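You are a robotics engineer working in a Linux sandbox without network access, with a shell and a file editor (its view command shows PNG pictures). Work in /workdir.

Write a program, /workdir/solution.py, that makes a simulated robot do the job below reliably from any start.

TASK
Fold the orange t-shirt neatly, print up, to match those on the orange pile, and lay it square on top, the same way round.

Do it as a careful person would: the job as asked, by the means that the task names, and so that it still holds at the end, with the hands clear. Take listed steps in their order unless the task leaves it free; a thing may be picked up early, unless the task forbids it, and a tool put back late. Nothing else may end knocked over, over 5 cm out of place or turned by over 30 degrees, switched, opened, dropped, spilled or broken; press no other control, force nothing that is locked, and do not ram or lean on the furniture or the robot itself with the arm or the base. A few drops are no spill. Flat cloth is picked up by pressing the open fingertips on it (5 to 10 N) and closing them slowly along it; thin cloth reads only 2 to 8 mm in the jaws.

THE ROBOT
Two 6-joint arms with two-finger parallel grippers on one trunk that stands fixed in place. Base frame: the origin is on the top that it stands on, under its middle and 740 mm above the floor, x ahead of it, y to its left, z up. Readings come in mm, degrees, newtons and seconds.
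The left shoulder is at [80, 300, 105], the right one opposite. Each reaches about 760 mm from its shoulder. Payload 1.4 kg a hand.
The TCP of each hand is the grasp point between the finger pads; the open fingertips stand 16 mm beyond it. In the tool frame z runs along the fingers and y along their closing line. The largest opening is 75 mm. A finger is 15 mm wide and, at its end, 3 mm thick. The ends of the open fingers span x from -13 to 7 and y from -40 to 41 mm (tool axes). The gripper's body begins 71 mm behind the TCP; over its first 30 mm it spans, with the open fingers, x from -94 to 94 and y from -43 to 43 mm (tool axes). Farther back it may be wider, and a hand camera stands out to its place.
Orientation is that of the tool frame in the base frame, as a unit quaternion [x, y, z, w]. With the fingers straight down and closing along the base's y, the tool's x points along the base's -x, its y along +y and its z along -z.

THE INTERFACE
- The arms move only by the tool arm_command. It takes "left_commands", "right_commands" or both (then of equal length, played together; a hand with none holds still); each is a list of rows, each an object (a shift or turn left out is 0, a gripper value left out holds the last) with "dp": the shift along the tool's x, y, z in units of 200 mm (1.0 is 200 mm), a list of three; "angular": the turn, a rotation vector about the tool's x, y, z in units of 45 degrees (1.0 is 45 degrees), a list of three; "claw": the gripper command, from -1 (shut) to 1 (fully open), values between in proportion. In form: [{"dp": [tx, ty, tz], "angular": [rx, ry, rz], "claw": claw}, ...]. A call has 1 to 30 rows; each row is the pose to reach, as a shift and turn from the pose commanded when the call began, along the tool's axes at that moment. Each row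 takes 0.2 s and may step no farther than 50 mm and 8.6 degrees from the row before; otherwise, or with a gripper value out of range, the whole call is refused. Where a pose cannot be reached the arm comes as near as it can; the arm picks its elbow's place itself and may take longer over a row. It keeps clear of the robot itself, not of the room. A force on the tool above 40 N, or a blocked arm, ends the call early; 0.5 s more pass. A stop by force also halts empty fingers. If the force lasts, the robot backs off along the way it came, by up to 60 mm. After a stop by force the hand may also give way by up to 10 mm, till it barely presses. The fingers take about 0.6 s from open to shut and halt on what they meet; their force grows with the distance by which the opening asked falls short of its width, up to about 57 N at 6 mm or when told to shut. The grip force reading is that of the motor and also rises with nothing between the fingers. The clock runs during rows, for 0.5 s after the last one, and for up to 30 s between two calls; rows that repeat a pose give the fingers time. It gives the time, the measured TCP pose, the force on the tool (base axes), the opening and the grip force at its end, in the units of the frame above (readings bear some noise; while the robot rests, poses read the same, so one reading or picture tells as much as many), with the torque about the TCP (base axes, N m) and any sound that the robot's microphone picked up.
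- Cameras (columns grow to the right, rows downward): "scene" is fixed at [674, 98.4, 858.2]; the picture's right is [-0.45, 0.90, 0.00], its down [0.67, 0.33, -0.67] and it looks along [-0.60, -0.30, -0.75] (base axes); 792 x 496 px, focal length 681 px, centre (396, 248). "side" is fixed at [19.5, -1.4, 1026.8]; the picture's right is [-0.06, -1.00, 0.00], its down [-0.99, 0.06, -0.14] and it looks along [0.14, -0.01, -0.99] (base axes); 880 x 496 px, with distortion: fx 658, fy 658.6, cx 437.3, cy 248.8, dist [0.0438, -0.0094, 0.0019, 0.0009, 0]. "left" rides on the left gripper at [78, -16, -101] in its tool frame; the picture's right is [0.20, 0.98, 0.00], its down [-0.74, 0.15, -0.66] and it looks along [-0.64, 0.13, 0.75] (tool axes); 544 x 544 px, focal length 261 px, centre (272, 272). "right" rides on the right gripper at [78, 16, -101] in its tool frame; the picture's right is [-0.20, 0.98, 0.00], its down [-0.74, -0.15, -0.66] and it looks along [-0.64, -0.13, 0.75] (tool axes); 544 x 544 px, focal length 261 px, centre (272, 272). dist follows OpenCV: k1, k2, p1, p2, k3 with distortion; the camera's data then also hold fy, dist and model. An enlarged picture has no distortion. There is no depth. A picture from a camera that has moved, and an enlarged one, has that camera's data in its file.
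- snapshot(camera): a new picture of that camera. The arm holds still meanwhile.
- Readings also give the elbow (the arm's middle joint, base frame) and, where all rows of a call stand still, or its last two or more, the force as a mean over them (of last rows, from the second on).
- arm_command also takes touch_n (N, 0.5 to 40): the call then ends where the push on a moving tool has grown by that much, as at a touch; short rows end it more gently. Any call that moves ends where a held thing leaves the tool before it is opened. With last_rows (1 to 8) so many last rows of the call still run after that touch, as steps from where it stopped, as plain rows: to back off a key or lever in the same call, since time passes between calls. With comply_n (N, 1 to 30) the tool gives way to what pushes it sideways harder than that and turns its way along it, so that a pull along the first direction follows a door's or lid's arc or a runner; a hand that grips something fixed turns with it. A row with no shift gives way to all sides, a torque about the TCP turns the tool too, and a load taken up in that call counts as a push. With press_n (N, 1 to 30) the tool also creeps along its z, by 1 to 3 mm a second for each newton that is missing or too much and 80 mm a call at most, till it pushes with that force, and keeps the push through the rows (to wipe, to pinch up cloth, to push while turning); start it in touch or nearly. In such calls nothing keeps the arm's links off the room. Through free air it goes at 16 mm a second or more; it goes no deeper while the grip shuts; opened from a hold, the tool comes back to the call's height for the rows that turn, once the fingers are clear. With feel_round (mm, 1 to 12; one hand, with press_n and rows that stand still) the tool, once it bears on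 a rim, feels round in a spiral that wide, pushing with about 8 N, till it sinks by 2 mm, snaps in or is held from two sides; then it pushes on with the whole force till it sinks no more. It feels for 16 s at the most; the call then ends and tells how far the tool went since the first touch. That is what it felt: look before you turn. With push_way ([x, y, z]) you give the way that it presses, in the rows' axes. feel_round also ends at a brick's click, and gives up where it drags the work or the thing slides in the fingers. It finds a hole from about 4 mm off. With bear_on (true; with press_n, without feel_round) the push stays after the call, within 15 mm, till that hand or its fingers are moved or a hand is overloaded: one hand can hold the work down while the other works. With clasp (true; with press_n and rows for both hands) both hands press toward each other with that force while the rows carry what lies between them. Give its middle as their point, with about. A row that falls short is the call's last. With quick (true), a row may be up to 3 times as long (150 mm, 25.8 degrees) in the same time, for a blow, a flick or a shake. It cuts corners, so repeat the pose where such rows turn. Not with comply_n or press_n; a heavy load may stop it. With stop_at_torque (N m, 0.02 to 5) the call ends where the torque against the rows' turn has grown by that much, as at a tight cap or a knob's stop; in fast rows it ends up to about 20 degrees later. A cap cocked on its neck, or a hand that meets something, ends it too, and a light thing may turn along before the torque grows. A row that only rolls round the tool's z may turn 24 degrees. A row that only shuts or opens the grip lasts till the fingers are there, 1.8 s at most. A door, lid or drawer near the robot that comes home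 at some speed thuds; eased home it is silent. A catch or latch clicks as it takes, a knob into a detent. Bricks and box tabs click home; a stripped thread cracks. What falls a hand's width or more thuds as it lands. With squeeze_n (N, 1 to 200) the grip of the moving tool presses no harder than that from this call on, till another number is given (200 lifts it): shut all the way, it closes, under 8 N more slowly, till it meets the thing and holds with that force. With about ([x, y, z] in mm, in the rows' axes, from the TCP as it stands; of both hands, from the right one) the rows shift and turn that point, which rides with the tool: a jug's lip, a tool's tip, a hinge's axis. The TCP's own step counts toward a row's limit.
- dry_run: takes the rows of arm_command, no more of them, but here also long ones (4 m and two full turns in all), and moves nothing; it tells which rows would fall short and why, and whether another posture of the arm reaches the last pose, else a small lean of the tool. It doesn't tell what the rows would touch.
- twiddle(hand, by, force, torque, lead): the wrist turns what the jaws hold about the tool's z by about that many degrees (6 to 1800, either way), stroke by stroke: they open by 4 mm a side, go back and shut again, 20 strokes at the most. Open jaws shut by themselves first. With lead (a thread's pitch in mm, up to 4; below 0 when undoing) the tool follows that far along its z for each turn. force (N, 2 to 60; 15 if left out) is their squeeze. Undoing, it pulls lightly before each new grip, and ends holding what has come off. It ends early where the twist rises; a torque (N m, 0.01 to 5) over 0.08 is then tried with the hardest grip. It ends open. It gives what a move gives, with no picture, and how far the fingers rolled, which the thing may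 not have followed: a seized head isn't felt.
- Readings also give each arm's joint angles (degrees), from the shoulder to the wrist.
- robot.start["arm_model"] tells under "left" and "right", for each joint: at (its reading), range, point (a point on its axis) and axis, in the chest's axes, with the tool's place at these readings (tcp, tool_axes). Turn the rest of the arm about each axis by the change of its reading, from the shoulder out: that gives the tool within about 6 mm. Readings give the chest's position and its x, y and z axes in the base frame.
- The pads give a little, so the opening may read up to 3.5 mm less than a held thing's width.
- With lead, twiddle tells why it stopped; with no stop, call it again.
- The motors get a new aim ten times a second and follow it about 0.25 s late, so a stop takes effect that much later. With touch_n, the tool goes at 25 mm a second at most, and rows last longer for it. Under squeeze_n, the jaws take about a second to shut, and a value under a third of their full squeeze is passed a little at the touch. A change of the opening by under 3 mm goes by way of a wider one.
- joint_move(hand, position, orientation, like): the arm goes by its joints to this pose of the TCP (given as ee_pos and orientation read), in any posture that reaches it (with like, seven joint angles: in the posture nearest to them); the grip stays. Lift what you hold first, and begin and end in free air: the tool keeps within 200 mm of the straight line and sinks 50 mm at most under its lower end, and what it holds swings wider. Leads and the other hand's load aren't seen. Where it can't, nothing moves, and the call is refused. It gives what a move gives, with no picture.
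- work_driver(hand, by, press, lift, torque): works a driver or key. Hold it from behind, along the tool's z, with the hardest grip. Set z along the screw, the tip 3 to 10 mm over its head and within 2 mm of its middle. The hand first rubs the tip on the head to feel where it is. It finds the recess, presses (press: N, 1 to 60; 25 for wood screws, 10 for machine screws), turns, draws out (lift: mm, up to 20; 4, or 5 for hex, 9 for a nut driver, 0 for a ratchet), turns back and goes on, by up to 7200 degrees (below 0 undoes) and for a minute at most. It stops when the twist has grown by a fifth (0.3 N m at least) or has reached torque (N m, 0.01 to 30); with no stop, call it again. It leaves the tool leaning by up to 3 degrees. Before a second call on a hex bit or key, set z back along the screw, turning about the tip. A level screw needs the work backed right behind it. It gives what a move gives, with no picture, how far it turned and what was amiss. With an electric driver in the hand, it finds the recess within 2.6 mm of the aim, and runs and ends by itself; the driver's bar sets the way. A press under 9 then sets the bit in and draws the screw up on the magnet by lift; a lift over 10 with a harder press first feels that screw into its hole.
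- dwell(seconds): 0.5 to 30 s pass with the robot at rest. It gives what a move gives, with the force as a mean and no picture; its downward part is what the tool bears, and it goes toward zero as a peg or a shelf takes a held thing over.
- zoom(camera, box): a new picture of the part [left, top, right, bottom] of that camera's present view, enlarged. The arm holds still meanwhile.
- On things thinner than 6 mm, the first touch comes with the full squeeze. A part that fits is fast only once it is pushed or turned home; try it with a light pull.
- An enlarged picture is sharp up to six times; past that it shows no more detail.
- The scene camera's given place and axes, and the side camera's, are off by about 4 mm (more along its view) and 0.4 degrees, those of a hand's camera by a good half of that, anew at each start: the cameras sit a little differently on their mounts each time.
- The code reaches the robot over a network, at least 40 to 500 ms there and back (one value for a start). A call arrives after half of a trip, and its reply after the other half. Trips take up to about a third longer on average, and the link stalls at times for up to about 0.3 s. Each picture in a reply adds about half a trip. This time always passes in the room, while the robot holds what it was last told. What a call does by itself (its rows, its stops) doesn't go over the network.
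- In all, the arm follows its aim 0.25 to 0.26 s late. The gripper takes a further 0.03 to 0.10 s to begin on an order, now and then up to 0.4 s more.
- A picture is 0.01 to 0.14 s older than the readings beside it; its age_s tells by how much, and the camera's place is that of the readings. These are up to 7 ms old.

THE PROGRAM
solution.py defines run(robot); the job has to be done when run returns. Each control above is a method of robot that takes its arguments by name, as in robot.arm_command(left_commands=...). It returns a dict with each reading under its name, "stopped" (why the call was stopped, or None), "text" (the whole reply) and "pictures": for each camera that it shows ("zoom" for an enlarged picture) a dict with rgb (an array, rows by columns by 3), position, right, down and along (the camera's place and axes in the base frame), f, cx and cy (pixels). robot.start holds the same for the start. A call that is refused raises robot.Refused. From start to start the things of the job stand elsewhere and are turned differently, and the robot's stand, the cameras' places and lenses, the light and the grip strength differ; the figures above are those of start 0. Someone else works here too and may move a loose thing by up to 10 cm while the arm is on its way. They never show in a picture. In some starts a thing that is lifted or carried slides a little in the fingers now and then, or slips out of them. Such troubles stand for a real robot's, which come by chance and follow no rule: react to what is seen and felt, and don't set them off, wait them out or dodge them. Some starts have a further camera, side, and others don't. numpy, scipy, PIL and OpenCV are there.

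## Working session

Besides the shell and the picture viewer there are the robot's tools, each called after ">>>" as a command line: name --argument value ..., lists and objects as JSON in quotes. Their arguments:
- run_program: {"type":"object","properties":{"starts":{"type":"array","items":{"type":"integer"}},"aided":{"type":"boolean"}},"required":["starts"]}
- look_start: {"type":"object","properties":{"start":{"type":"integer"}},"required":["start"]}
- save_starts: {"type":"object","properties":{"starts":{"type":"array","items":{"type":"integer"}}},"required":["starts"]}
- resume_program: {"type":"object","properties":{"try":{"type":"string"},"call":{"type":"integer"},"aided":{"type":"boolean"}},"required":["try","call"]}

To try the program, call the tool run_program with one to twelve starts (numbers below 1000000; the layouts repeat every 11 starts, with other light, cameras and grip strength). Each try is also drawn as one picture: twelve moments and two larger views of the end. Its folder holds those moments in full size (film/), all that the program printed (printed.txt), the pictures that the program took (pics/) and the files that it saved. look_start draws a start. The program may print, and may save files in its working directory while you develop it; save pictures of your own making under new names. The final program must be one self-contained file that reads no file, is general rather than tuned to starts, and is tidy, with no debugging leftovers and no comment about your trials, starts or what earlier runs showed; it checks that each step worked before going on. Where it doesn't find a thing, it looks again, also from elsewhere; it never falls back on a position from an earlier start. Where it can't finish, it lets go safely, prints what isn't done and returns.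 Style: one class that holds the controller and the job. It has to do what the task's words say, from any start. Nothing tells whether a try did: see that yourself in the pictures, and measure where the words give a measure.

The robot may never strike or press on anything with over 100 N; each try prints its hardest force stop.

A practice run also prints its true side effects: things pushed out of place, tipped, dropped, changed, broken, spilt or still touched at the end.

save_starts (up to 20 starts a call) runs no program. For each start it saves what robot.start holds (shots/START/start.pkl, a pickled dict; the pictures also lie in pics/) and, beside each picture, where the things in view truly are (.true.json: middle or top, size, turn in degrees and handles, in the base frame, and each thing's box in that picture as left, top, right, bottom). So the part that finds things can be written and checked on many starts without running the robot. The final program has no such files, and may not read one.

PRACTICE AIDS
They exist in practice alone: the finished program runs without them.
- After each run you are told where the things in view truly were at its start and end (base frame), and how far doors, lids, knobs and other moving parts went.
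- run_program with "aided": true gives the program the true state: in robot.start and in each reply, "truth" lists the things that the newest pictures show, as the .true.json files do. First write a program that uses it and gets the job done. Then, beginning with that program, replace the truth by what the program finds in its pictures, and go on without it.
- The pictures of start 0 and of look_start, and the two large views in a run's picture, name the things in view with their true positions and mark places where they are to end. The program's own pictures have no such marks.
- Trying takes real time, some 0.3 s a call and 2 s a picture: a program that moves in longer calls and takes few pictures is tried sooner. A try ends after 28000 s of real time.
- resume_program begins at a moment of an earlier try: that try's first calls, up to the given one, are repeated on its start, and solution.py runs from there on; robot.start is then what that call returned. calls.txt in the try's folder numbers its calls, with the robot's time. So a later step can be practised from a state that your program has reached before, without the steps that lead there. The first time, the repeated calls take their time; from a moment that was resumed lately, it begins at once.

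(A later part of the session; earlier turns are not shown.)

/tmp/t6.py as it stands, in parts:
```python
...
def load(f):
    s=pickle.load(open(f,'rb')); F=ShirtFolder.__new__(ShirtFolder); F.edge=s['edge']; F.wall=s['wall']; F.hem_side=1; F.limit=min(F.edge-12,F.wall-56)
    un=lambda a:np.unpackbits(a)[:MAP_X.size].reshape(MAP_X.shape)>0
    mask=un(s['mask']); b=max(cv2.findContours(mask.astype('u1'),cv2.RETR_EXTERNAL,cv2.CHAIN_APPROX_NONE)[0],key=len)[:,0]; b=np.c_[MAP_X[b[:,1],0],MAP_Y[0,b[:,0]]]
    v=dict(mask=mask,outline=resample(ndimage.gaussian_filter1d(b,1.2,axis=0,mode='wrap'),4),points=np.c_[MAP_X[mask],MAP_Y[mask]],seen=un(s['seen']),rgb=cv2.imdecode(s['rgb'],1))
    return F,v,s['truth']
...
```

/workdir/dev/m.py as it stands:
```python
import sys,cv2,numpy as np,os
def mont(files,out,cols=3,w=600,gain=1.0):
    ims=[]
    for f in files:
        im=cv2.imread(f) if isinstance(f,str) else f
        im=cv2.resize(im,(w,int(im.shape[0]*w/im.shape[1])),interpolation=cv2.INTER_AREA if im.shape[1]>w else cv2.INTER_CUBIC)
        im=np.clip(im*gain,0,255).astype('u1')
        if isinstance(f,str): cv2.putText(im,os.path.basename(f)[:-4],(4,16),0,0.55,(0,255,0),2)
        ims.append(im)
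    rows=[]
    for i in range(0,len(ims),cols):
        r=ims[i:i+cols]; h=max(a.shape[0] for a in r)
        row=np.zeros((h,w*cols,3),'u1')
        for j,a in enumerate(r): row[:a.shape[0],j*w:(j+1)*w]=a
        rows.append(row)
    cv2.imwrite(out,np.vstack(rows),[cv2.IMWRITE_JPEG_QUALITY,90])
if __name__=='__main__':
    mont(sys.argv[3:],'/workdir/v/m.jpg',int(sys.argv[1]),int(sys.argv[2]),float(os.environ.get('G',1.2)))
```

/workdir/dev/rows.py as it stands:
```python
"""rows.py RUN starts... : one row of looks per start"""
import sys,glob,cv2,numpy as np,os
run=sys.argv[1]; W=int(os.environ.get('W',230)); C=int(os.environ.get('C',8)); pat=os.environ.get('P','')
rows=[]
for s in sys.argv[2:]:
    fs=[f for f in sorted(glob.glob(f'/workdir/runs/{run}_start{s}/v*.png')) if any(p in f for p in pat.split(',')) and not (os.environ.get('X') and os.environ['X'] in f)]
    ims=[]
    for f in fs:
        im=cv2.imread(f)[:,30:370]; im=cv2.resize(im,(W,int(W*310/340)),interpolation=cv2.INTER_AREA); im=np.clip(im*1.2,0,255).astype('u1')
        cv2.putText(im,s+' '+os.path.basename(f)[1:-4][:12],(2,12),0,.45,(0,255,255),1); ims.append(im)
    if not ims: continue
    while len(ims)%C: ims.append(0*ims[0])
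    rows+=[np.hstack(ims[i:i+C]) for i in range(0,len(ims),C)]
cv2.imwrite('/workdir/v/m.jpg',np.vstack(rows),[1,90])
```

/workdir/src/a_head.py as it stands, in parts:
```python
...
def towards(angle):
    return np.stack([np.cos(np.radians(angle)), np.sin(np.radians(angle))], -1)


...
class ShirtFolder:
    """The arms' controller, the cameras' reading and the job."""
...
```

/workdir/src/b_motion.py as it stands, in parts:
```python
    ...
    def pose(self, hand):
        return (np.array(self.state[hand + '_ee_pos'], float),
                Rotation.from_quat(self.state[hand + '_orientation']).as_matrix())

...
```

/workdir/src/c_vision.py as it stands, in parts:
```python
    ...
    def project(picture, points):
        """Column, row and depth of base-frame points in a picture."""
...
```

View /workdir/start0/pics/000_scene.png

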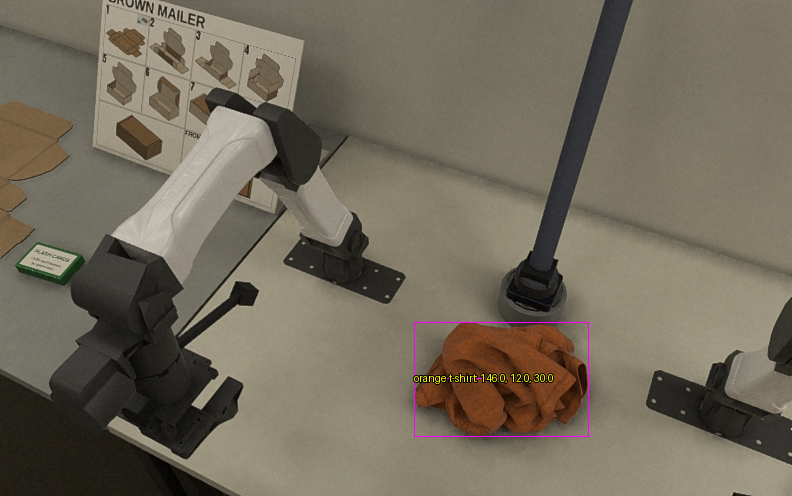

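```bash
cd /workdir; ls runs/013_start18; tail -45 runs/013_start18/log.txt | cut -c1-330; ls shots/1 shots/1/pics; cat shots/1/pics/000_scene.true.json | head -c 3000
```

```text
calls.txt
f_end.pkl
film
film.png
h_after.jpg
h_after.pkl
h_before.jpg
h_before.pkl
log.txt
pics
printed.txt
solution.py
v008_make_strip.pkl
v008_make_strip.png
v016_take_ends.pkl
v016_take_ends.png
v025_open_out.pkl
v025_open_out.png
v039_open_out.pkl
v039_open_out.png
v052_open_out.pkl
v052_open_out.png
v070_make_strip.pkl
v070_make_strip.png
v085_make_strip.pkl
v085_make_strip.png
v100_fold_sides.pkl
v100_fold_sides.png
z063_hang.jpg
z078_hang.jpg
z093_hang.jpg
z100_strip_side.jpg
z101_strip_scene.jpg
z106_hang_side.jpg
z107_hang_scene.jpg
z112_laid_side.jpg
z113_laid_scene.jpg
z120_pile_side.jpg
z121_pile_scene.jpg
#75 hang_up/hang_up 1 t=158/922 l[389, 209, 441] F[-1, 0, -6] w3.6 r[390, -208, 441] F[0, 0, -6] w3.1 
#76 hang_up/hang_up 1 t=159/927 l[388, 228, 443] F[-2, -2, -7] w3.6 r[385, -228, 449] F[-3, 1, -9] w3.1 
#77 hang_up/hang_up 1 t=160/933 l[390, 236, 441] F[2, -7, 6] w3.6 r[389, -238, 440] F[3, 7, 7] w3.1 
#78 hang_up/hang_up 4 t=161/942 l[379, 232, 453] F[0, -3, -3] w3.6 r[378, -233, 451] F[-1, 2, -4] w3.1 
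   span 482.0
#80 turn_over/lay_sideways 26 t=168/1003 l[204, 227, 33] F[3, -3, 0] w3.4 r[206, -231, 32] F[3, 2, 0] w3.1 
#81 lay_sideways/release 5 t=170/1032 l[203, 234, 81] F[0, -1, -2] w45.1 r[203, -238, 83] F[0, -1, -2] w45.4 
#83 release/travel 18 t=174/1036 l[319, 346, 357] F[-1, 0, -5] w45.1 r[321, -348, 359] F[-2, 0, -7] w45.4 
   T [[211, -193, 6], [415, -240, 16], [547, 106, 1], [318, 154, 8]] [293, 232, 2] 0.7 28.0
   look make_strip area 131848 print 647
   fit -90 [304.5, 249.2, -95.4] -2.9 8.0 8.6
#87 hover/travel 15 t=179/1047 l[400, 199, 77] F[0, 0, 0] w45.1 r[359, -216, 79] F[0, 0, 1] w45.4 
#88 pinch/pinch 15 t=184/1075 l[411, 192, 50] F[1, 0, -2] w3.4 r[371, -205, 54] F[0, 0, -3] w3.1 
   PINCH True ('left', [406, 193], -95, [0, 0]) ('right', [364, -208], 84, [0, 0])
#89 hang_up/hang_up 13 t=188/1098 l[387, 195, 440] F[3, 0, 7] w2.8 r[383, -197, 435] F[-1, -1, -5] w3.1 
#90 hang_up/hang_up 1 t=189/1102 l[388, 208, 443] F[-3, 0, -7] w2.8 r[385, -212, 441] F[2, 1, 7] w3.1 
#91 hang_up/hang_up 1 t=190/1107 l[389, 227, 444] F[2, -2, 6] w2.8 r[388, -228, 444] F[-3, 2, -7] w3.1 
#92 hang_up/hang_up 1 t=191/1112 l[391, 237, 445] F[-3, -3, -8] w2.8 r[391, -236, 446] F[2, 6, 6] w3.1 
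#93 hang_up/hang_up 4 t=193/1123 l[389, 230, 443] F[-3, -2, -8] w2.8 r[388, -229, 445] F[-2, 2, -7] w3.1 
   span 482.3
#95 fold_sides/lay_sideways 27 t=199/1163 l[483, 199, 27] F[-8, 0, -1] w2.8 r[388, -249, 27] F[-5, 1, 0] w2.8 
#96 lay_sideways/release 5 t=201/1176 l[497, 209, 80] F[-5, 0, -2] w45.4 r[396, -253, 70] F[0, 0, -3] w44.8 
#98 release/travel 20 t=206/1180 l[324, 346, 361] F[2, 0, 5] w45.4 r[323, -348, 353] F[0, 1, -3] w44.8 
   T [[240, -194, 2], [361, -253, 2], [365, 127, 6], [415, 94, 1]] [391, 209, 10] 0.5 38.0
   look fold_sides area 84168 print 1269
   strip [418, 217, -104] 470.7 [[-87, -89, -90, -91, -90, -87, -80, -87, -98, -106], [87, 86, 87, 89, 90, 90, 92, 92, 92, 93]]
   neat True
#104 hover/travel 12 t=211/1189 l[274, -7, 76] F[0, 0, 3] w45.4 r[429, -44, 82] F[0, 0, 3] w44.8 
#105 pinch/pinch 16 t=221/1287 l[279, -6, 56] F[0, 0, -3] w4.2 r[432, -42, 70] F[-8, -6, -2] w7.3 
   PINCH True ('left', [276, -6], -6, [34, -3]) ('right', [430, -43], -18, [4, -1])
   plan (-110.0, np.float64(-75.67687737933464)) [427.4, -310.9, 49.0] [240.0, -520.0, -1.0]
#106 job/deliver 20 t=228/1389 l[418, -152, 286] F[-6, 7, -8] w3.9 r[536, -260, 297] F[-9, 2, -5] w6.7 
   stage hang [496.3, -231.7, 0.0]
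   T {'name': 'orange t-shirt', 'centre': [492.0, -199.0, 172.0], 'corners': [[391.0, -187.0, 82.0], [538.0, -270.0, 95.0], [588.0, -234.0, 76.0], [463.0, -102.0, 69.0]], 'top_z': 297.0, 'own_corners': [[418.0, -183.0, 51.0], [558.0, -251.0, 84.0], [511.0, -184.0, 91.0], [505.0, -221.0, 89.0]], 'lies_open': 0.1, 'neck': [452.0, 
#109 job/deliver 16 t=233/1424 l[302, -333, 87] F[-4, 13, -1] w3.9 r[416, -442, 93] F[-4, 3, 0] w6.2 
#110 deliver/release 5 t=235/1438 l[303, -343, 117] F[1, -1, -2] w45.1 
#112 release/travel 18 t=240/1463 l[321, 340, 359] F[-2, 0, -6] w45.1 
   stage laid [427.4, -310.9, 49.0]
   T {'name': 'orange t-shirt', 'centre': [424.0, -319.0, 26.0], 'corners': [[299.0, -351.0, 46.0], [440.0, -439.0, 74.0], [569.0, -308.0, 13.0], [398.0, -153.0, 22.0]], 'top_z': 97.0, 'own_corners': [[408.0, -211.0, 4.0], [553.0, -345.0, 8.0], [491.0, -263.0, 1.0], [469.0, -295.0, 1.0]], 'lies_open': 0.27, 'neck': [452.0, -198.
#115 deliver/draw 29 t=247/1538 r[135, -593, 67] F[2, -4, 1] w3.9 
#116 deliver/draw 5 t=249/1551 r[132, -603, 128] F[1, 0, -1] w30.0 
#117 job/handview 10 t=251/1552 r[148, -504, 300] F[0, -1, 2] w75.0 
#119 run/job 19 t=256/1555 r[322, -348, 360] F[-1, 0, -6] w45.1 
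#120 run/job 7 t=258/1556 r[328, -66, 326] F[-3, -2, -6] w45.1 
END {'name': 'orange t-shirt', 'centre': [263.0, -506.0, 23.0], 'corners': [[156.0, -428.0, 10.0], [147.0, -592.0, 42.0], [346.0, -630.0, 3.0], [386.0, -386.0, 15.0]], 'top_z': 63.0, 'own_corners': [[356.0, -430.0, 4.0], [302.0, -634.0, 10.0], [349.0, -530.0, 3.0], [314.0, -531.0, 1.0]], 'lies_open': 0.29, 'neck': [385.0, -464.0
shots/1:
pics
start.pkl

shots/1/pics:
000_left.json
000_left.png
000_left.true.json
000_right.json
000_right.png
000_right.true.json
000_scene.json
000_scene.png
000_scene.true.json
000_side.json
000_side.png
000_side.true.json
{"time_s": 0.0, "things": [{"name": "orange t-shirt", "centre": [162.0, -102.0, 30.0], "corners": [[57.0, -19.0, 15.0], [164.0, -208.0, 13.0], [278.0, -124.0, 6.0], [149.0, -2.0, 9.0]], "top_z": 88.0, "own_corners": [[82.0, -91.0, 2.0], [154.0, -132.0, 4.0], [160.0, -189.0, 1.0], [96.0, -20.0, 1.0]], "lies_open": 0.18, "neck": [263.0, -115.0, 9.0], "box": [343, 183, 471, 298]}, {"name": "folded orange t-shirt", "centre": [112.0, -540.0, 10.0], "size": [215.0, 244.0, 21.0], "yaw": -63.0, "tilt": 0, "foot_top_z": [-2.0, 22.0], "box": [378, 67, 505, 123]}, {"name": "folded orange t-shirt", "centre": [106.0, -549.0, 31.0], "size": [215.0, 244.0, 21.0], "yaw": -60.0, "tilt": 0, "foot_top_z": [21.0, 41.0], "box": [378, 28, 507, 114]}]}
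```

View /workdir/runs/013_start18/film.png

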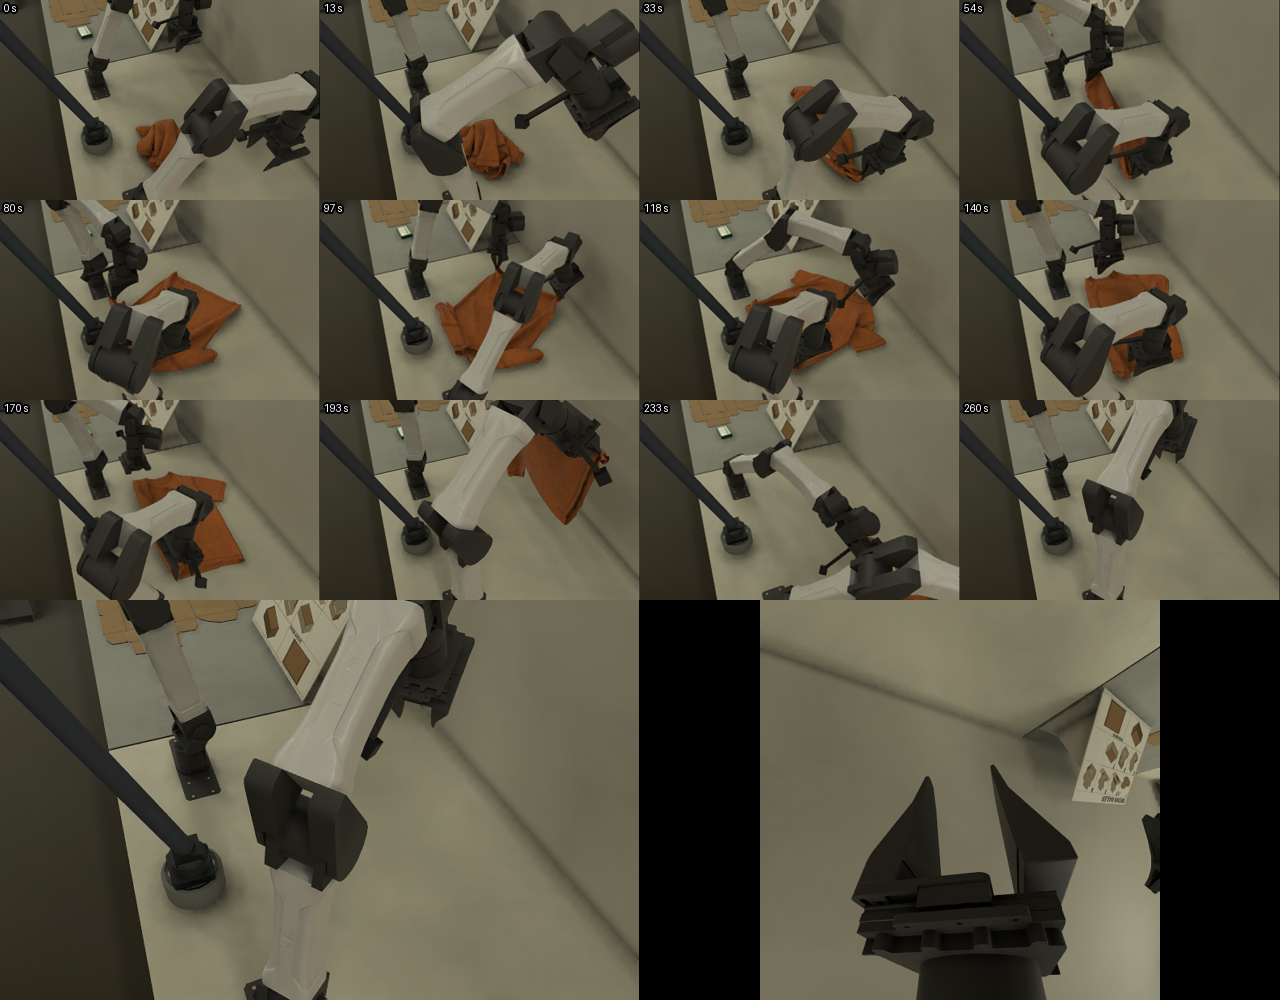

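```bash
cd /workdir/runs; python3 ../dev/m.py 4 450 013_start18/z100_strip_side.jpg 013_start18/z107_hang_scene.jpg 013_start18/z112_laid_side.jpg 013_start18/z113_laid_scene.jpg 013_start18/h_before.jpg 013_start17/z*laid_side.jpg 013_start17/z*laid_scene.jpg 013_start17/h_before.jpg
```

```text
(no output)
```

View /workdir/v/m.jpg

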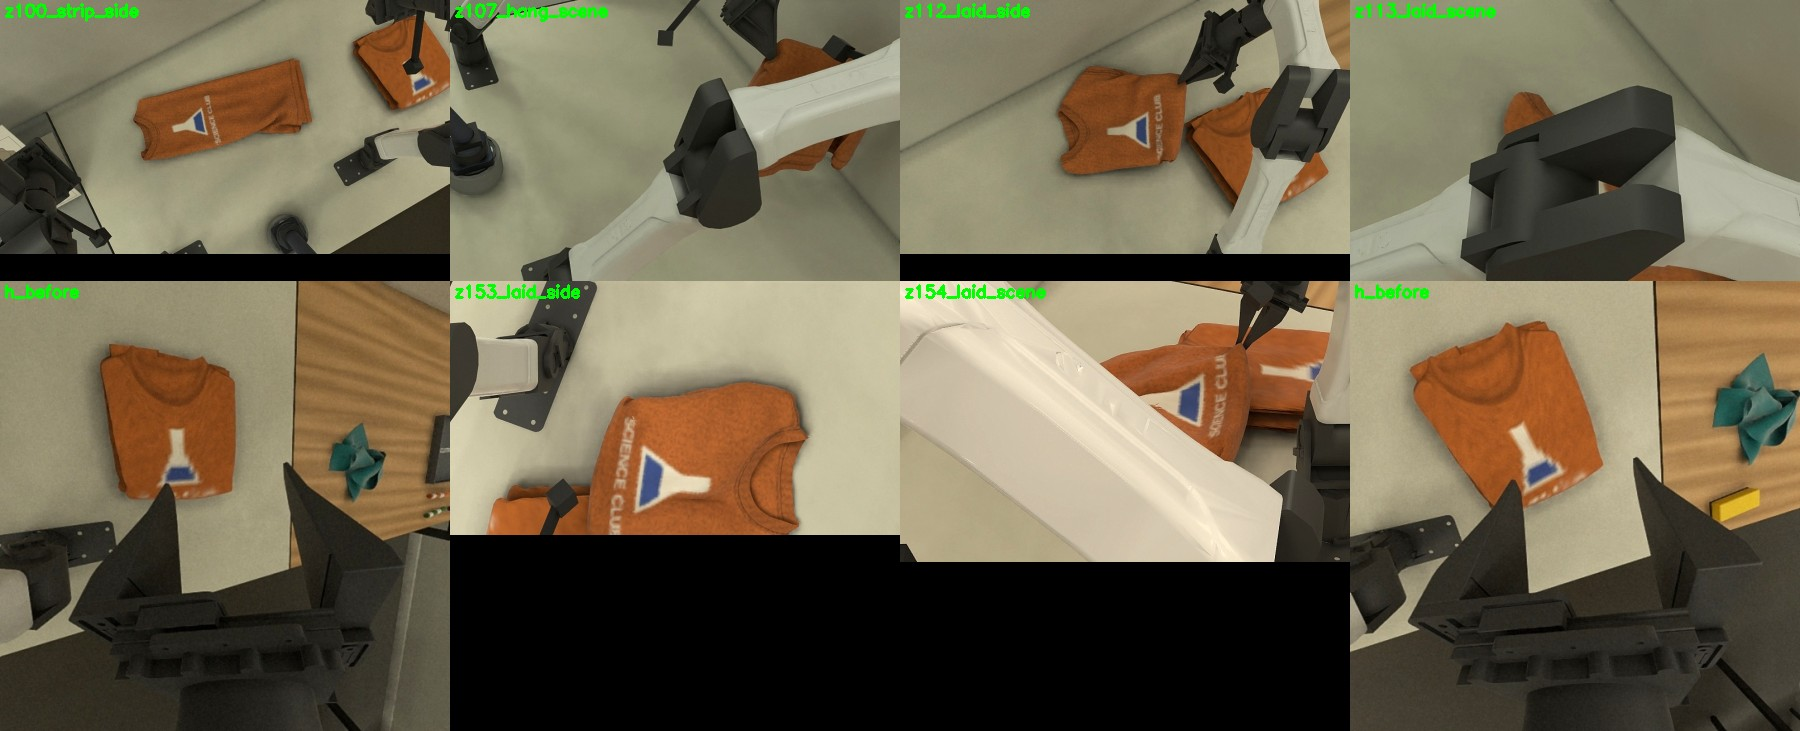

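```bash
cd /workdir; cp -r src src_v3; ls runs/*/h_before.pkl | wc -l; ls runs/011_start0; python3 dev/m.py 6 300 runs/013_start1[1-9]/h_before.jpg runs/013_start2[0-2]/h_before.jpg runs/012_start1[1-6]/h_before.jpg; cat /tmp/t25.py | head -60
```

```text
36
calls.txt
f_aside.pkl
f_rest.pkl
film
film.png
h_before.jpg
h_before.pkl
log.txt
pics
printed.txt
solution.py
v014_spread.pkl
v014_spread.png
v022_take_ends.pkl
v022_take_ends.png
v031_take_ends.pkl
v031_take_ends.png
v041_spread.pkl
v041_spread.png
v049_take_ends.pkl
v049_take_ends.png
v059_spread.pkl
v059_spread.png
v067_take_ends.pkl
v067_take_ends.png
v077_spread.pkl
v077_spread.png
v085_take_ends.pkl
v085_take_ends.png
v096_spread.pkl
v096_spread.png
v104_spread.pkl
v104_spread.png
v108_spread.pkl
v108_spread.png
v116_take_ends.pkl
v116_take_ends.png
v127_spread.pkl
v127_spread.png
v135_take_ends.pkl
v135_take_ends.png
exec(open('/tmp/t6.py').read().split("if __name__")[0])
np.set_printoptions(precision=1,suppress=True,legacy='1.25',linewidth=200)
F=ShirtFolder.__new__(ShirtFolder)
def local(pose,P): return (P-pose[:2])@towards(pose[2]+np.array([0,90])).T
ims=[]
for f in sorted(glob.glob('/workdir/runs/01[123]_start*/h_before.pkl')):
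    d=pickle.load(open(f,'rb')); p=d['p']; T=d['pile']; pose=np.r_[T['centre'][:2],T['yaw']+90]
    a,b=np.meshgrid(np.arange(170,-170,-1.),np.arange(170,-170,-1.),indexing='ij')
    P=pose[:2]+a[...,None]*towards(pose[2])+b[...,None]*towards(pose[2]+90)
    u,v,_=F.project(p,np.dstack([P,np.full_like(a,41)]))
    im=cv2.remap(np.ascontiguousarray(p['rgb']),u.astype('f4')-.5,v.astype('f4')-.5,cv2.INTER_LINEAR)
    r,g,bl=np.moveaxis(im.astype(float),-1,0); blue=(bl>1.3*r)&(bl>1.15*g)&(np.abs(b)<80)&(a<20)&(a>-140)
    print(f[14:26],np.array(p['position']),d['pose'][0],'blue',blue.sum(),np.array([a[blue].mean(),b[blue].mean()]))
    im=im[...,::-1].copy(); cv2.rectangle(im,(170-107,170-122),(170+107,170+122),(0,255,0),1); ims.append(im)
while len(ims)%9: ims.append(0*im)
cv2.imwrite('/workdir/v/m.jpg',cv2.resize(np.vstack([np.hstack(ims[i:i+9]) for i in range(0,len(ims),9)]),None,fx=.62,fy=.62,interpolation=cv2.INTER_AREA))
```

View /workdir/v/m.jpg

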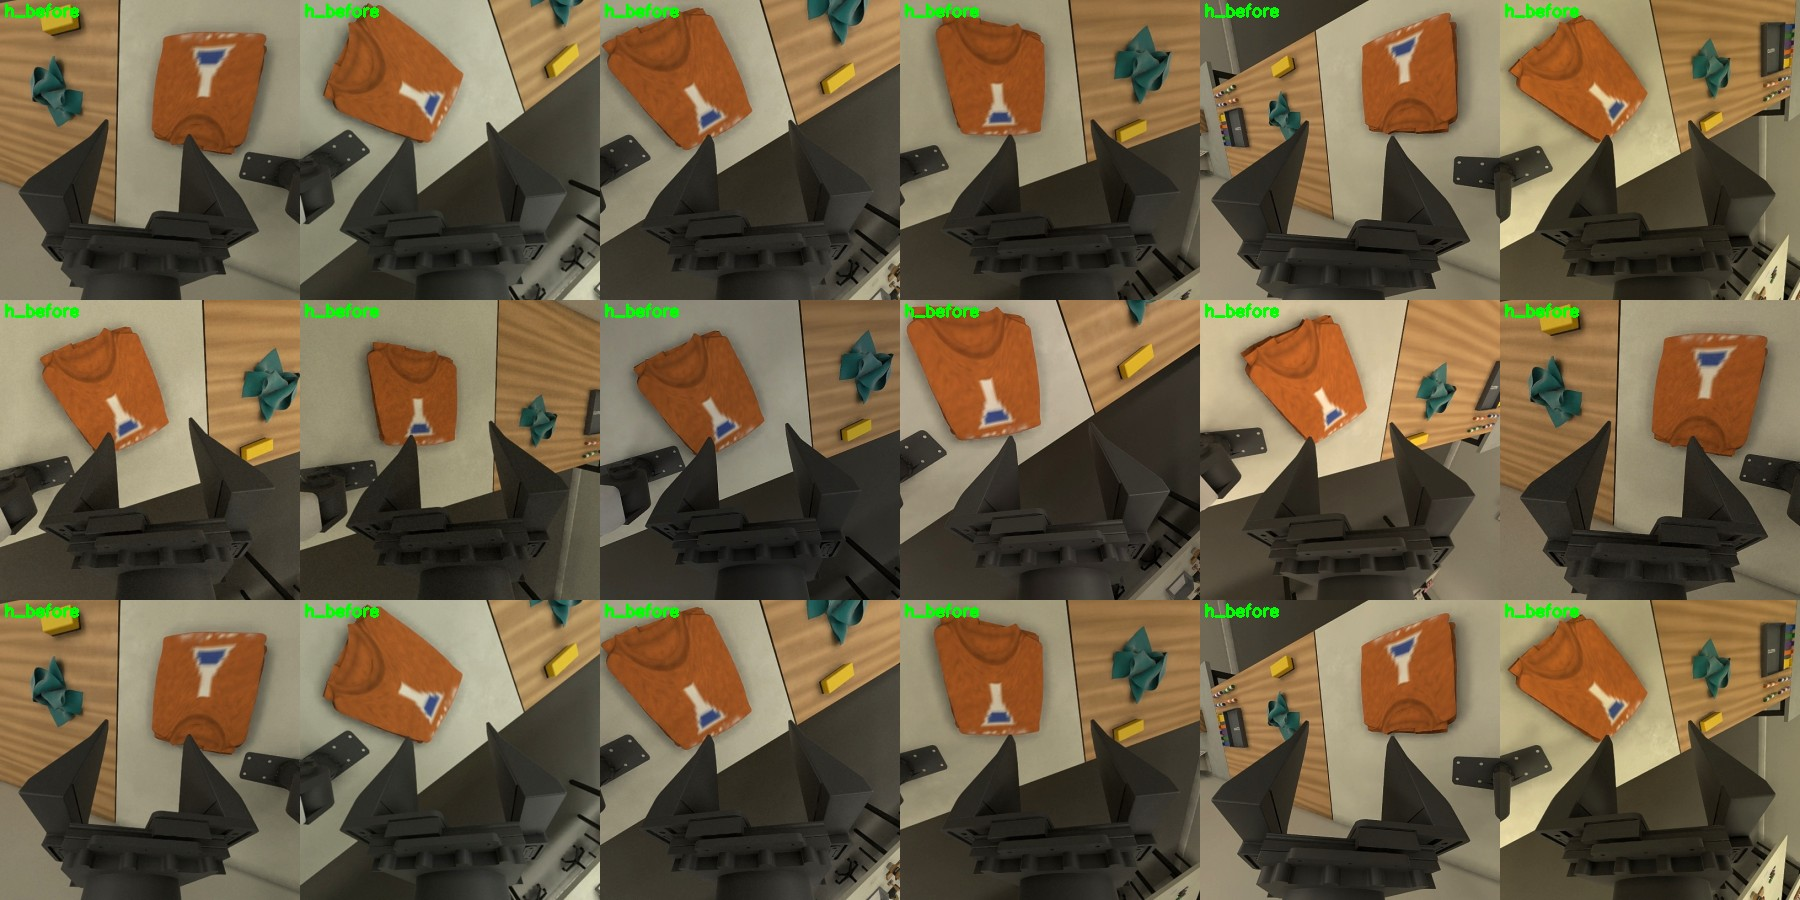

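```bash
cd /workdir; cat /tmp/t6.py | head -20; cat > /tmp/t26.py <<'E'
exec(open('/tmp/t6.py').read().split("if __name__")[0])
np.set_printoptions(precision=2,suppress=True,legacy='1.25',linewidth=200)
F=ShirtFolder.__new__(ShirtFolder)
for f in sorted(glob.glob('/workdir/runs/01[123]_start*/h_before.pkl')):
    d=pickle.load(open(f,'rb')); p=d['p']; T=d['pile']; pose=np.r_[T['centre'][:2],T['yaw']+90]
    rgb=np.ascontiguousarray(p['rgb']); sh=np.log(cv2.GaussianBlur(rgb.astype('f4'),(0,0),.7)+4)
    def samp(P,z):
        u,v,_=F.project(p,np.c_[P,np.full(len(P),z)]); ok=(u>0)&(u<543)&(v>0)&(v<240); s=sh[v[ok].astype(int),u[ok].astype(int)]
        return s[:,0]-s[:,1],s[:,1]-s[:,2]
    g=np.random.rand(3000,2)
    a=samp(pose[:2]+(g-.5)*110+30*towards(pose[2]),41); w=samp(np.c_[g[:,0]*400,np.sign(pose[1])*(790+g[:,1]*30)],0)
    print(f[14:26],'pile',np.percentile(a[0],[15,50,95]),np.median(a[1]).round(2),'wood',np.percentile(w[0],[50,99]) if len(w[0]) else '',np.median(w[1]).round(2))
E
python3 /tmp/t26.py
```

```text
import pickle,glob,sys
src=''.join(open('/workdir/src/'+f).read() for f in ('a_head.py','b_motion.py','c_vision.py')); exec(src)
px=lambda p:(int((860-p[1])/2),int((680-p[0])/2))
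def load(f):
    s=pickle.load(open(f,'rb')); F=ShirtFolder.__new__(ShirtFolder); F.edge=s['edge']; F.wall=s['wall']; F.hem_side=1; F.limit=min(F.edge-12,F.wall-56)
    un=lambda a:np.unpackbits(a)[:MAP_X.size].reshape(MAP_X.shape)>0
    mask=un(s['mask']); b=max(cv2.findContours(mask.astype('u1'),cv2.RETR_EXTERNAL,cv2.CHAIN_APPROX_NONE)[0],key=len)[:,0]; b=np.c_[MAP_X[b[:,1],0],MAP_Y[0,b[:,0]]]
    v=dict(mask=mask,outline=resample(ndimage.gaussian_filter1d(b,1.2,axis=0,mode='wrap'),4),points=np.c_[MAP_X[mask],MAP_Y[mask]],seen=un(s['seen']),rgb=cv2.imdecode(s['rgb'],1))
    return F,v,s['truth']
if __name__=='__main__':
  ims=[]
  for f in sorted(glob.glob('/workdir/runs/011_start*/v*spread.pkl'),key=lambda f:(int(f.split('start')[1].split('/')[0]),f)):
    n=int(f.split('/v')[1][:3]); L=open(f.rsplit('/',1)[0]+'/log.txt').read()
    if '#%d lay_across/release'%(n-2) not in L: continue
    F,v,T=load(f); im=np.ascontiguousarray(v['rgb'][...,::-1]); P=v['points']
    l=[l for l in L.split('\n') if l.startswith('#%d spread/lay_across'%(n-3))][0]
    import re; ends={h:np.array(eval(re.search(' '+h[0]+r'(\[.*?\])',l).group(1))[:2],float) for h in HANDS}
    for p,t in zip(T['own_corners']+[T['neck']],'HHSSN'): cv2.putText(im,t,(px(p)[0]-4,px(p)[1]+4),0,0.45,(255,255,255),1)
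    r=F.find_sleeve(v); h=F.find_hem(v); c=F.find_corner(v,ends)
    if r: cv2.circle(im,px(r[0]),9,(255,255,0),2); cv2.line(im,px(r[0]),px(r[0]+r[1]/3),(255,255,0),1)
011_start0/h pile [0.61 0.62 0.64] 0.8 wood [0.26 0.29] 0.41
011_start1/h pile [0.61 0.64 0.67] 1.01 wood [0.06 0.08] 0.27
011_start10/ pile [0.61 0.62 0.64] 0.82 wood [0.06 0.12] 0.17
011_start11/ pile [0.59 0.6  0.62] 0.83 wood [0.25 0.26] 0.41
011_start2/h pile [0.57 0.58 0.59] 0.82 wood [0.22 0.24] 0.43
011_start3/h pile [0.6  0.61 0.62] 0.78 wood [0.05 0.25] 0.14
011_start4/h pile [0.57 0.59 0.61] 0.76 wood [0.23 0.26] 0.38
011_start5/h pile [0.56 0.57 0.58] 0.76 wood [0.2  0.25] 0.38
011_start6/h pile [0.62 0.63 0.64] 0.89 wood [0.06 0.08] 0.21
011_start7/h pile [0.6  0.61 0.63] 0.85 wood [0.04 0.08] 0.19
011_start8/h pile [0.6  0.62 0.64] 0.92 wood [0.07 0.34] 0.27
011_start9/h pile [0.46 0.59 0.61] 0.81 wood [0.23 0.3 ] 0.41
012_start11/ pile [0.59 0.6  0.61] 0.83 wood [0.25 0.26] 0.41
012_start12/ pile [0.56 0.57 0.58] 0.79 wood [0.   0.01] 0.14
012_start13/ pile [0.59 0.6  0.62] 0.81 wood [0.25 0.27] 0.4
012_start14/ pile [0.61 0.63 0.64] 0.87 wood [0.05 0.1 ] 0.19
012_start15/ pile [0.61 0.62 0.64] 0.85 wood [0.27 0.29] 0.44
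012_start16/ pile [0.6  0.62 0.63] 0.95 wood [0.28 0.31] 0.56
012_start17/ pile [0.6  0.62 0.64] 0.84 wood [0.05 0.1 ] 0.19
012_start18/ pile [0.59 0.61 0.64] 0.89 wood [0.05 0.06] 0.22
012_start19/ pile [0.58 0.59 0.61] 0.77 wood [0.23 0.37] 0.35
012_start20/ pile [0.61 0.63 0.64] 0.81 wood [0.26 0.29] 0.4
012_start21/ pile [0.63 0.64 0.65] 0.85 wood [0.08 0.08] 0.19
012_start22/ pile [0.61 0.63 0.65] 0.88 wood [0.28 0.3 ] 0.44
013_start11/ pile [0.59 0.6  0.61] 0.83 wood [0.25 0.26] 0.4
013_start12/ pile [0.56 0.57 0.58] 0.79 wood [0.   0.01] 0.14
013_start13/ pile [0.59 0.6  0.62] 0.81 wood [0.25 0.27] 0.4
013_start14/ pile [0.61 0.63 0.64] 0.87 wood [0.05 0.12] 0.19
013_start15/ pile [0.61 0.62 0.64] 0.85 wood [0.27 0.29] 0.44
013_start16/ pile [0.6  0.62 0.63] 0.95 wood [0.28 0.31] 0.56
013_start17/ pile [0.6  0.62 0.64] 0.84 wood [0.05 0.1 ] 0.19
013_start18/ pile [0.59 0.61 0.64] 0.89 wood [0.05 0.06] 0.22
013_start19/ pile [0.58 0.59 0.61] 0.77 wood [0.23 0.38] 0.35
013_start20/ pile [0.58 0.63 0.64] 0.8 wood [0.26 0.29] 0.4
013_start21/ pile [0.64 0.64 0.65] 0.85 wood [0.08 0.08] 0.19
013_start22/ pile [0.61 0.63 0.65] 0.87 wood [0.28 0.3 ] 0.44
```

```bash
cd /workdir; python3 - <<'E'
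import glob,re
for f in sorted(glob.glob('runs/01[23]_start*/log.txt')):
    L=open(f).read().split('\n'); out=[]
    for i,l in enumerate(L):
        if 'pinch/pinch' in l:
            nxt=next((m for m in L[i+1:] if m.startswith('#') and 'hang_up/hang_up' not in m and 'release' not in m and 'hover' not in m and 'pinch/pinch' not in m),'')
            nm=nxt.split(' ')[1] if nxt else ''
            if any(k in nm for k in ('turn_','fold_sides','deliver','hang_by','tuck','fold')): out.append(nm.split('/')[0][:9]+':'+','.join(re.findall(r' w([\d.]+)',l)))
    print(f[5:17],' '.join(out))
E
```

```text
012_start11/ spread:4.2,3.5 spread:6.8,3.5 spread:3.5,3.5 spread:4.5,3.5
012_start12/ 
012_start13/ 
012_start14/ spread:3.8,3.0 spread:2.1,3.2
012_start15/ spread:3.4,0.0 spread:3.4,3.1
012_start16/ spread:4.0,3.0 spread:3.3,4.0 spread:3.8,3.6 job:2.9,3.3 job:4.6,3.1
012_start17/ 
012_start18/ 
012_start19/ spread:2.9,1.6 spread:2.9,1.8 spread:3.4,2.3
012_start20/ spread:2.9,3.3 spread:3.4,3.6 spread:3.5,4.8 spread:3.5,3.7
012_start21/ spread:3.2,3.2 spread:8.8,3.2 spread:2.4,3.2 spread:2.0,3.2
012_start22/ spread:5.1,2.3 spread:5.5,3.5 spread:3.1,3.5 spread:3.5,3.5 job:2.7,3.1 job:5.1,3.1
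013_start11/ turn_side:3.8 turn_over:4.0,3.2 turn_over:3.2,2.5 turn_over:3.5,2.8 fold_side:3.5,2.5
013_start12/ 
013_start13/ 
013_start14/ turn_side:3.2 turn_over:3.0,4.8 fold_side:3.0,4.2 job:2.1,2.1
013_start15/ turn_side:3.4 turn_over:3.4,3.1
013_start16/ turn_side:3.1 turn_over:3.6,5.1 turn_over:3.1,2.9 fold_side:3.1,3.1
013_start17/ turn_side:3.1 turn_over:2.8,3.7 turn_over:2.8,3.1 fold_side:3.4,2.8 job:3.7,3.7
013_start18/ turn_side:3.4 turn_over:3.9,3.1 fold_side:3.4,3.1 job:4.2,7.3
013_start19/ turn_side:1.8 turn_over:3.2,3.0 fold_side:4.3,2.4 fold_side:5.8,4.0 job:3.1,3.4 deliver:2.4
013_start20/ turn_side:3.1
013_start21/ turn_side:2.8
013_start22/ turn_side:2.7
```

```bash
cd /workdir; C=12 W=160 python3 dev/rows.py 013 11 15 22 12 13
```

```text
(no output)
```

View /workdir/v/m.jpg

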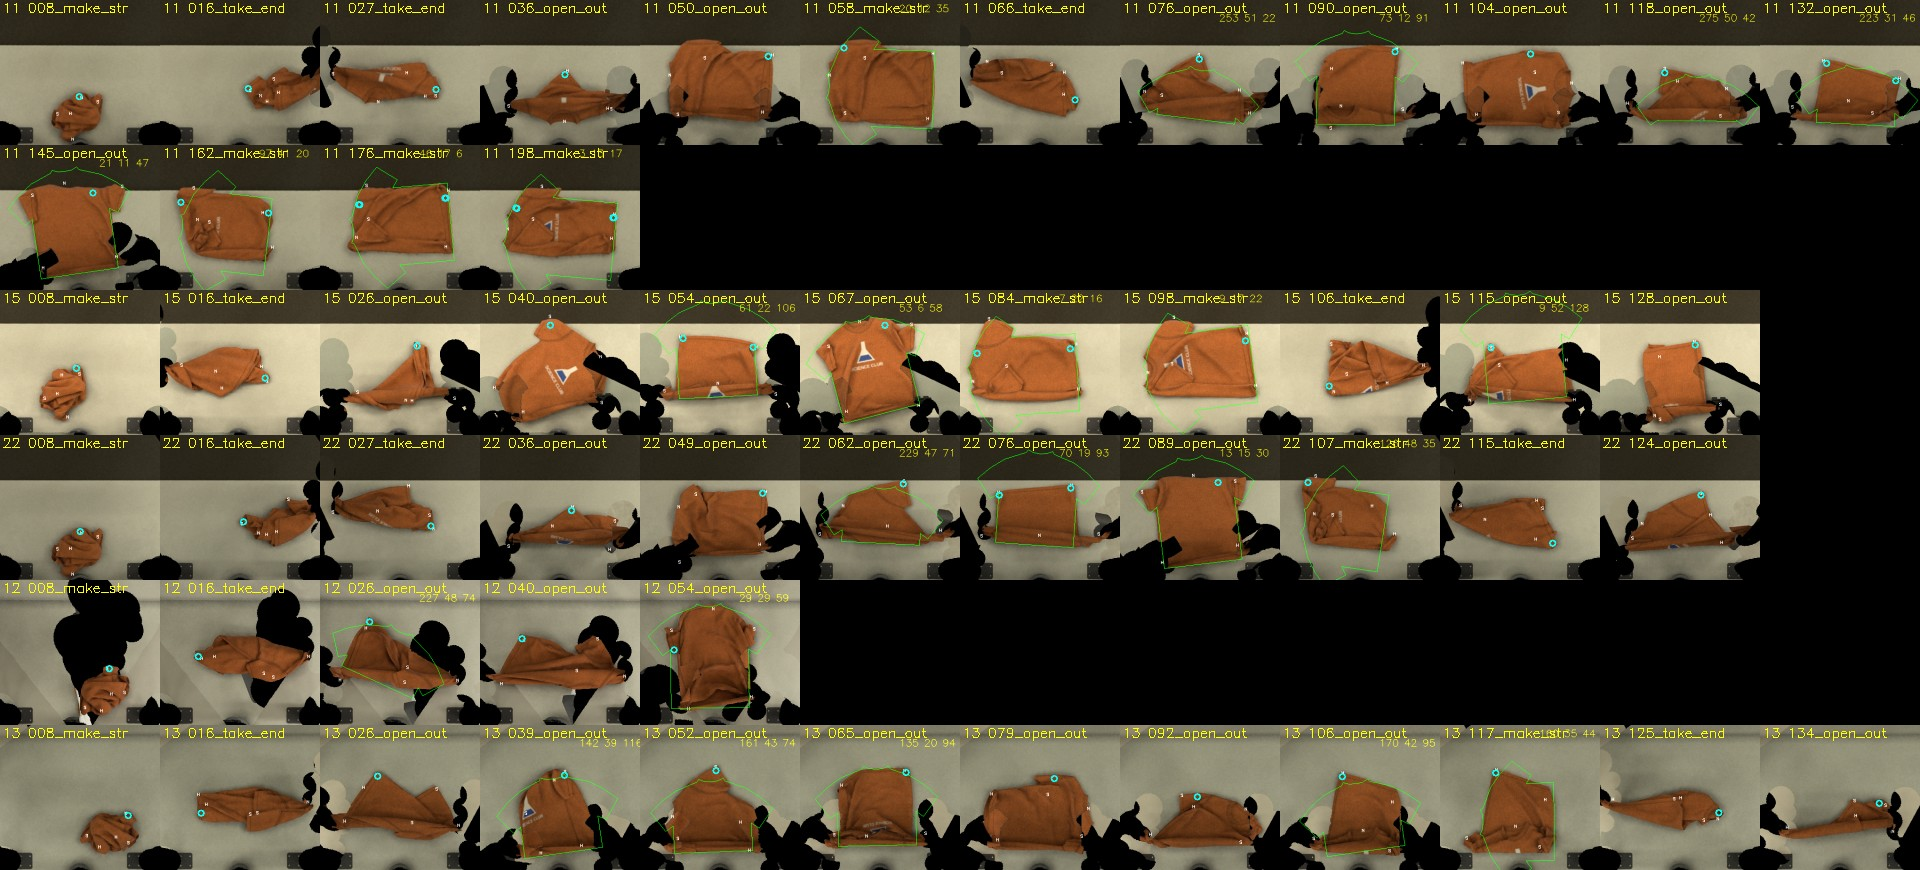

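```bash
cd /workdir; grep -h "stopped\|TROUBLE\|Refused\|joint_move" runs/01[123]_start*/log.txt | cut -c1-420 | sed 's/t=[0-9/]* //' | awk '{$1="";print}' | sort | uniq | head -50; grep -h -i "refus" -A3 runs/013_start12/printed.txt | head
```

```text
 a move ended early (it fell short)
 a move ended early (stopped in row 11 (right hand): the force on the tool passed its limit at 53 N (the readings are from after the stop) (hand on the other arm); the commanded pose is now the measured one)
 a move ended early (stopped in row 3 (left hand): the arm was blocked (arm near the other arm); the commanded pose is now the measured one)
 a move ended early (stopped in row 4 (right hand): the arm was blocked (arm near the robot's body); the commanded pose is now the measured one)
 a move ended early (stopped in row 4 (right hand): the arm was blocked (forearm on the other arm); the commanded pose is now the measured one)
 a move ended early (stopped in row 5 (right hand): the arm was blocked (arm near the robot's body); the commanded pose is now the measured one)
 a move ended early (stopped in row 8 (left hand): the held thing left the tool; the commanded pose is now the measured one)
 a move ended early (stopped in row 8 (right hand): the held thing left the tool; the commanded pose is now the measured one)
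 flat: out of time
 hang_up/hang_up 19 l[144, 147, 110] F[2, 0, 2] w1.9 r[353, 168, 121] F[0, 0, 1] w3.0 ['left hand out of reach, approached as far as the arm can: row 3 (row 3: the arm would meet the other arm; short by 40.0 mm and 0.0 degrees)', 'the left forearm leant on something, up to 13 N', 'stopped in row 4 (right hand): the arm was blocked (forearm on the other arm); the commanded pose is now the measured one']
 joint_move ['stops so far: 1']
 joint_move ['the left forearm leant on something, up to 5 N', 'stops so far: 1']
 joint_move []
 pinch/pinch 15 l[378, 245, 17] F[0, 0, 3] w8.1 r[353, -134, 17] F[0, 1, 1] w12.4 ['stopped in row 8 (right hand): the held thing left the tool; the commanded pose is now the measured one']
 pinch/pinch 15 l[404, 143, 17] F[0, 0, 1] w8.8 r[412, -139, 18] F[0, 0, 2] w8.7 ['stopped in row 8 (left hand): the held thing left the tool; the commanded pose is now the measured one']
 pinch/pinch 15 l[410, 138, 17] F[0, 0, 2] w9.4 r[418, -135, 17] F[0, -1, 4] w9.0 ['stopped in row 8 (left hand): the held thing left the tool; the commanded pose is now the measured one']
 pinch/pinch 15 r[266, -152, 22] F[0, 0, 2] w9.5 ["right joints allow a turn about the tool's z of: [0.0, -240.0]", 'stopped in row 8 (right hand): the held thing left the tool; the commanded pose is now the measured one']
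 release/travel 14 l[284, -18, 318] F[-3, -4, -6] w46.0 r[457, -31, 318] F[6, 14, 5] w45.4 ['stopped in row 11 (right hand): the force on the tool passed its limit at 53 N (the readings are from after the stop) (hand on the other arm); the commanded pose is now the measured one']
 spread/lay_by_side 16 l[218, -203, 72] F[0, 0, 1] w5.2 r[431, -166, 73] F[0, 0, 0] w3.1 ['left hand out of reach, approached as far as the arm can: row 2 (row 2: the arm would meet the other arm; short by 13.0 mm and 1.0 degrees)', 'right hand out of reach, approached as far as the arm can: row 2 (row 2: the arm would meet the other arm; short by 11.0 mm and 1.0 degrees)', "left joints allow a turn abou
 the left hand cannot reach [ 340. -206. 78. 62. -17. -34. 45.]
 the left hand cannot reach [196. 243. 175. 0. 0. 0. 0.]
 the left hand cannot reach [200. 233. 200. 0. 0. 0. 0.]
 the left hand cannot reach [201. 234. 200. 0. 0. 0. 0.]
 the left hand cannot reach [205. 236. 200. 0. 0. 0. 0.]
 the left hand cannot reach [208. 239. 200. 0. 0. 0. 0.]
 the left hand cannot reach [216. 245. 200. 0. 0. 0. 0.]
 the left hand cannot reach [219. 258. 188. 0. 0. 0. 0.]
 the left hand cannot reach [221. 260. 188. 0. 0. 0. 0.]
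 the left hand cannot reach [224. 244. 220. 0. 0. 0. 0.]
 the left hand cannot reach [227. 261. 200. 0. 0. 0. 0.]
 the left hand cannot reach [227. 262. 200. 0. 0. 0. 0.]
 the right hand cannot reach [ 189. -228. 188. 0. 0. 0. 0.]
 the right hand cannot reach [ 194. -230. 200. 0. 0. 0. 0.]
 the right hand cannot reach [493. -87. 219. 147. 2. -1. 0.]
 the shirt would not lie flat
 turn_over/release 5 l[173, 191, 33] F[0, 0, 0] w44.9 r[125, -191, 33] F[0, 0, 0] w44.9 ["stopped in row 4 (right hand): the arm was blocked (arm near the robot's body); the commanded pose is now the measured one"]
 turn_over/release 5 l[174, 187, 34] F[0, 0, 0] w44.5 r[122, -188, 34] F[0, 0, 0] w45.2 ["stopped in row 5 (right hand): the arm was blocked (arm near the robot's body); the commanded pose is now the measured one"]
Refused: it found no way there; nothing moved
```

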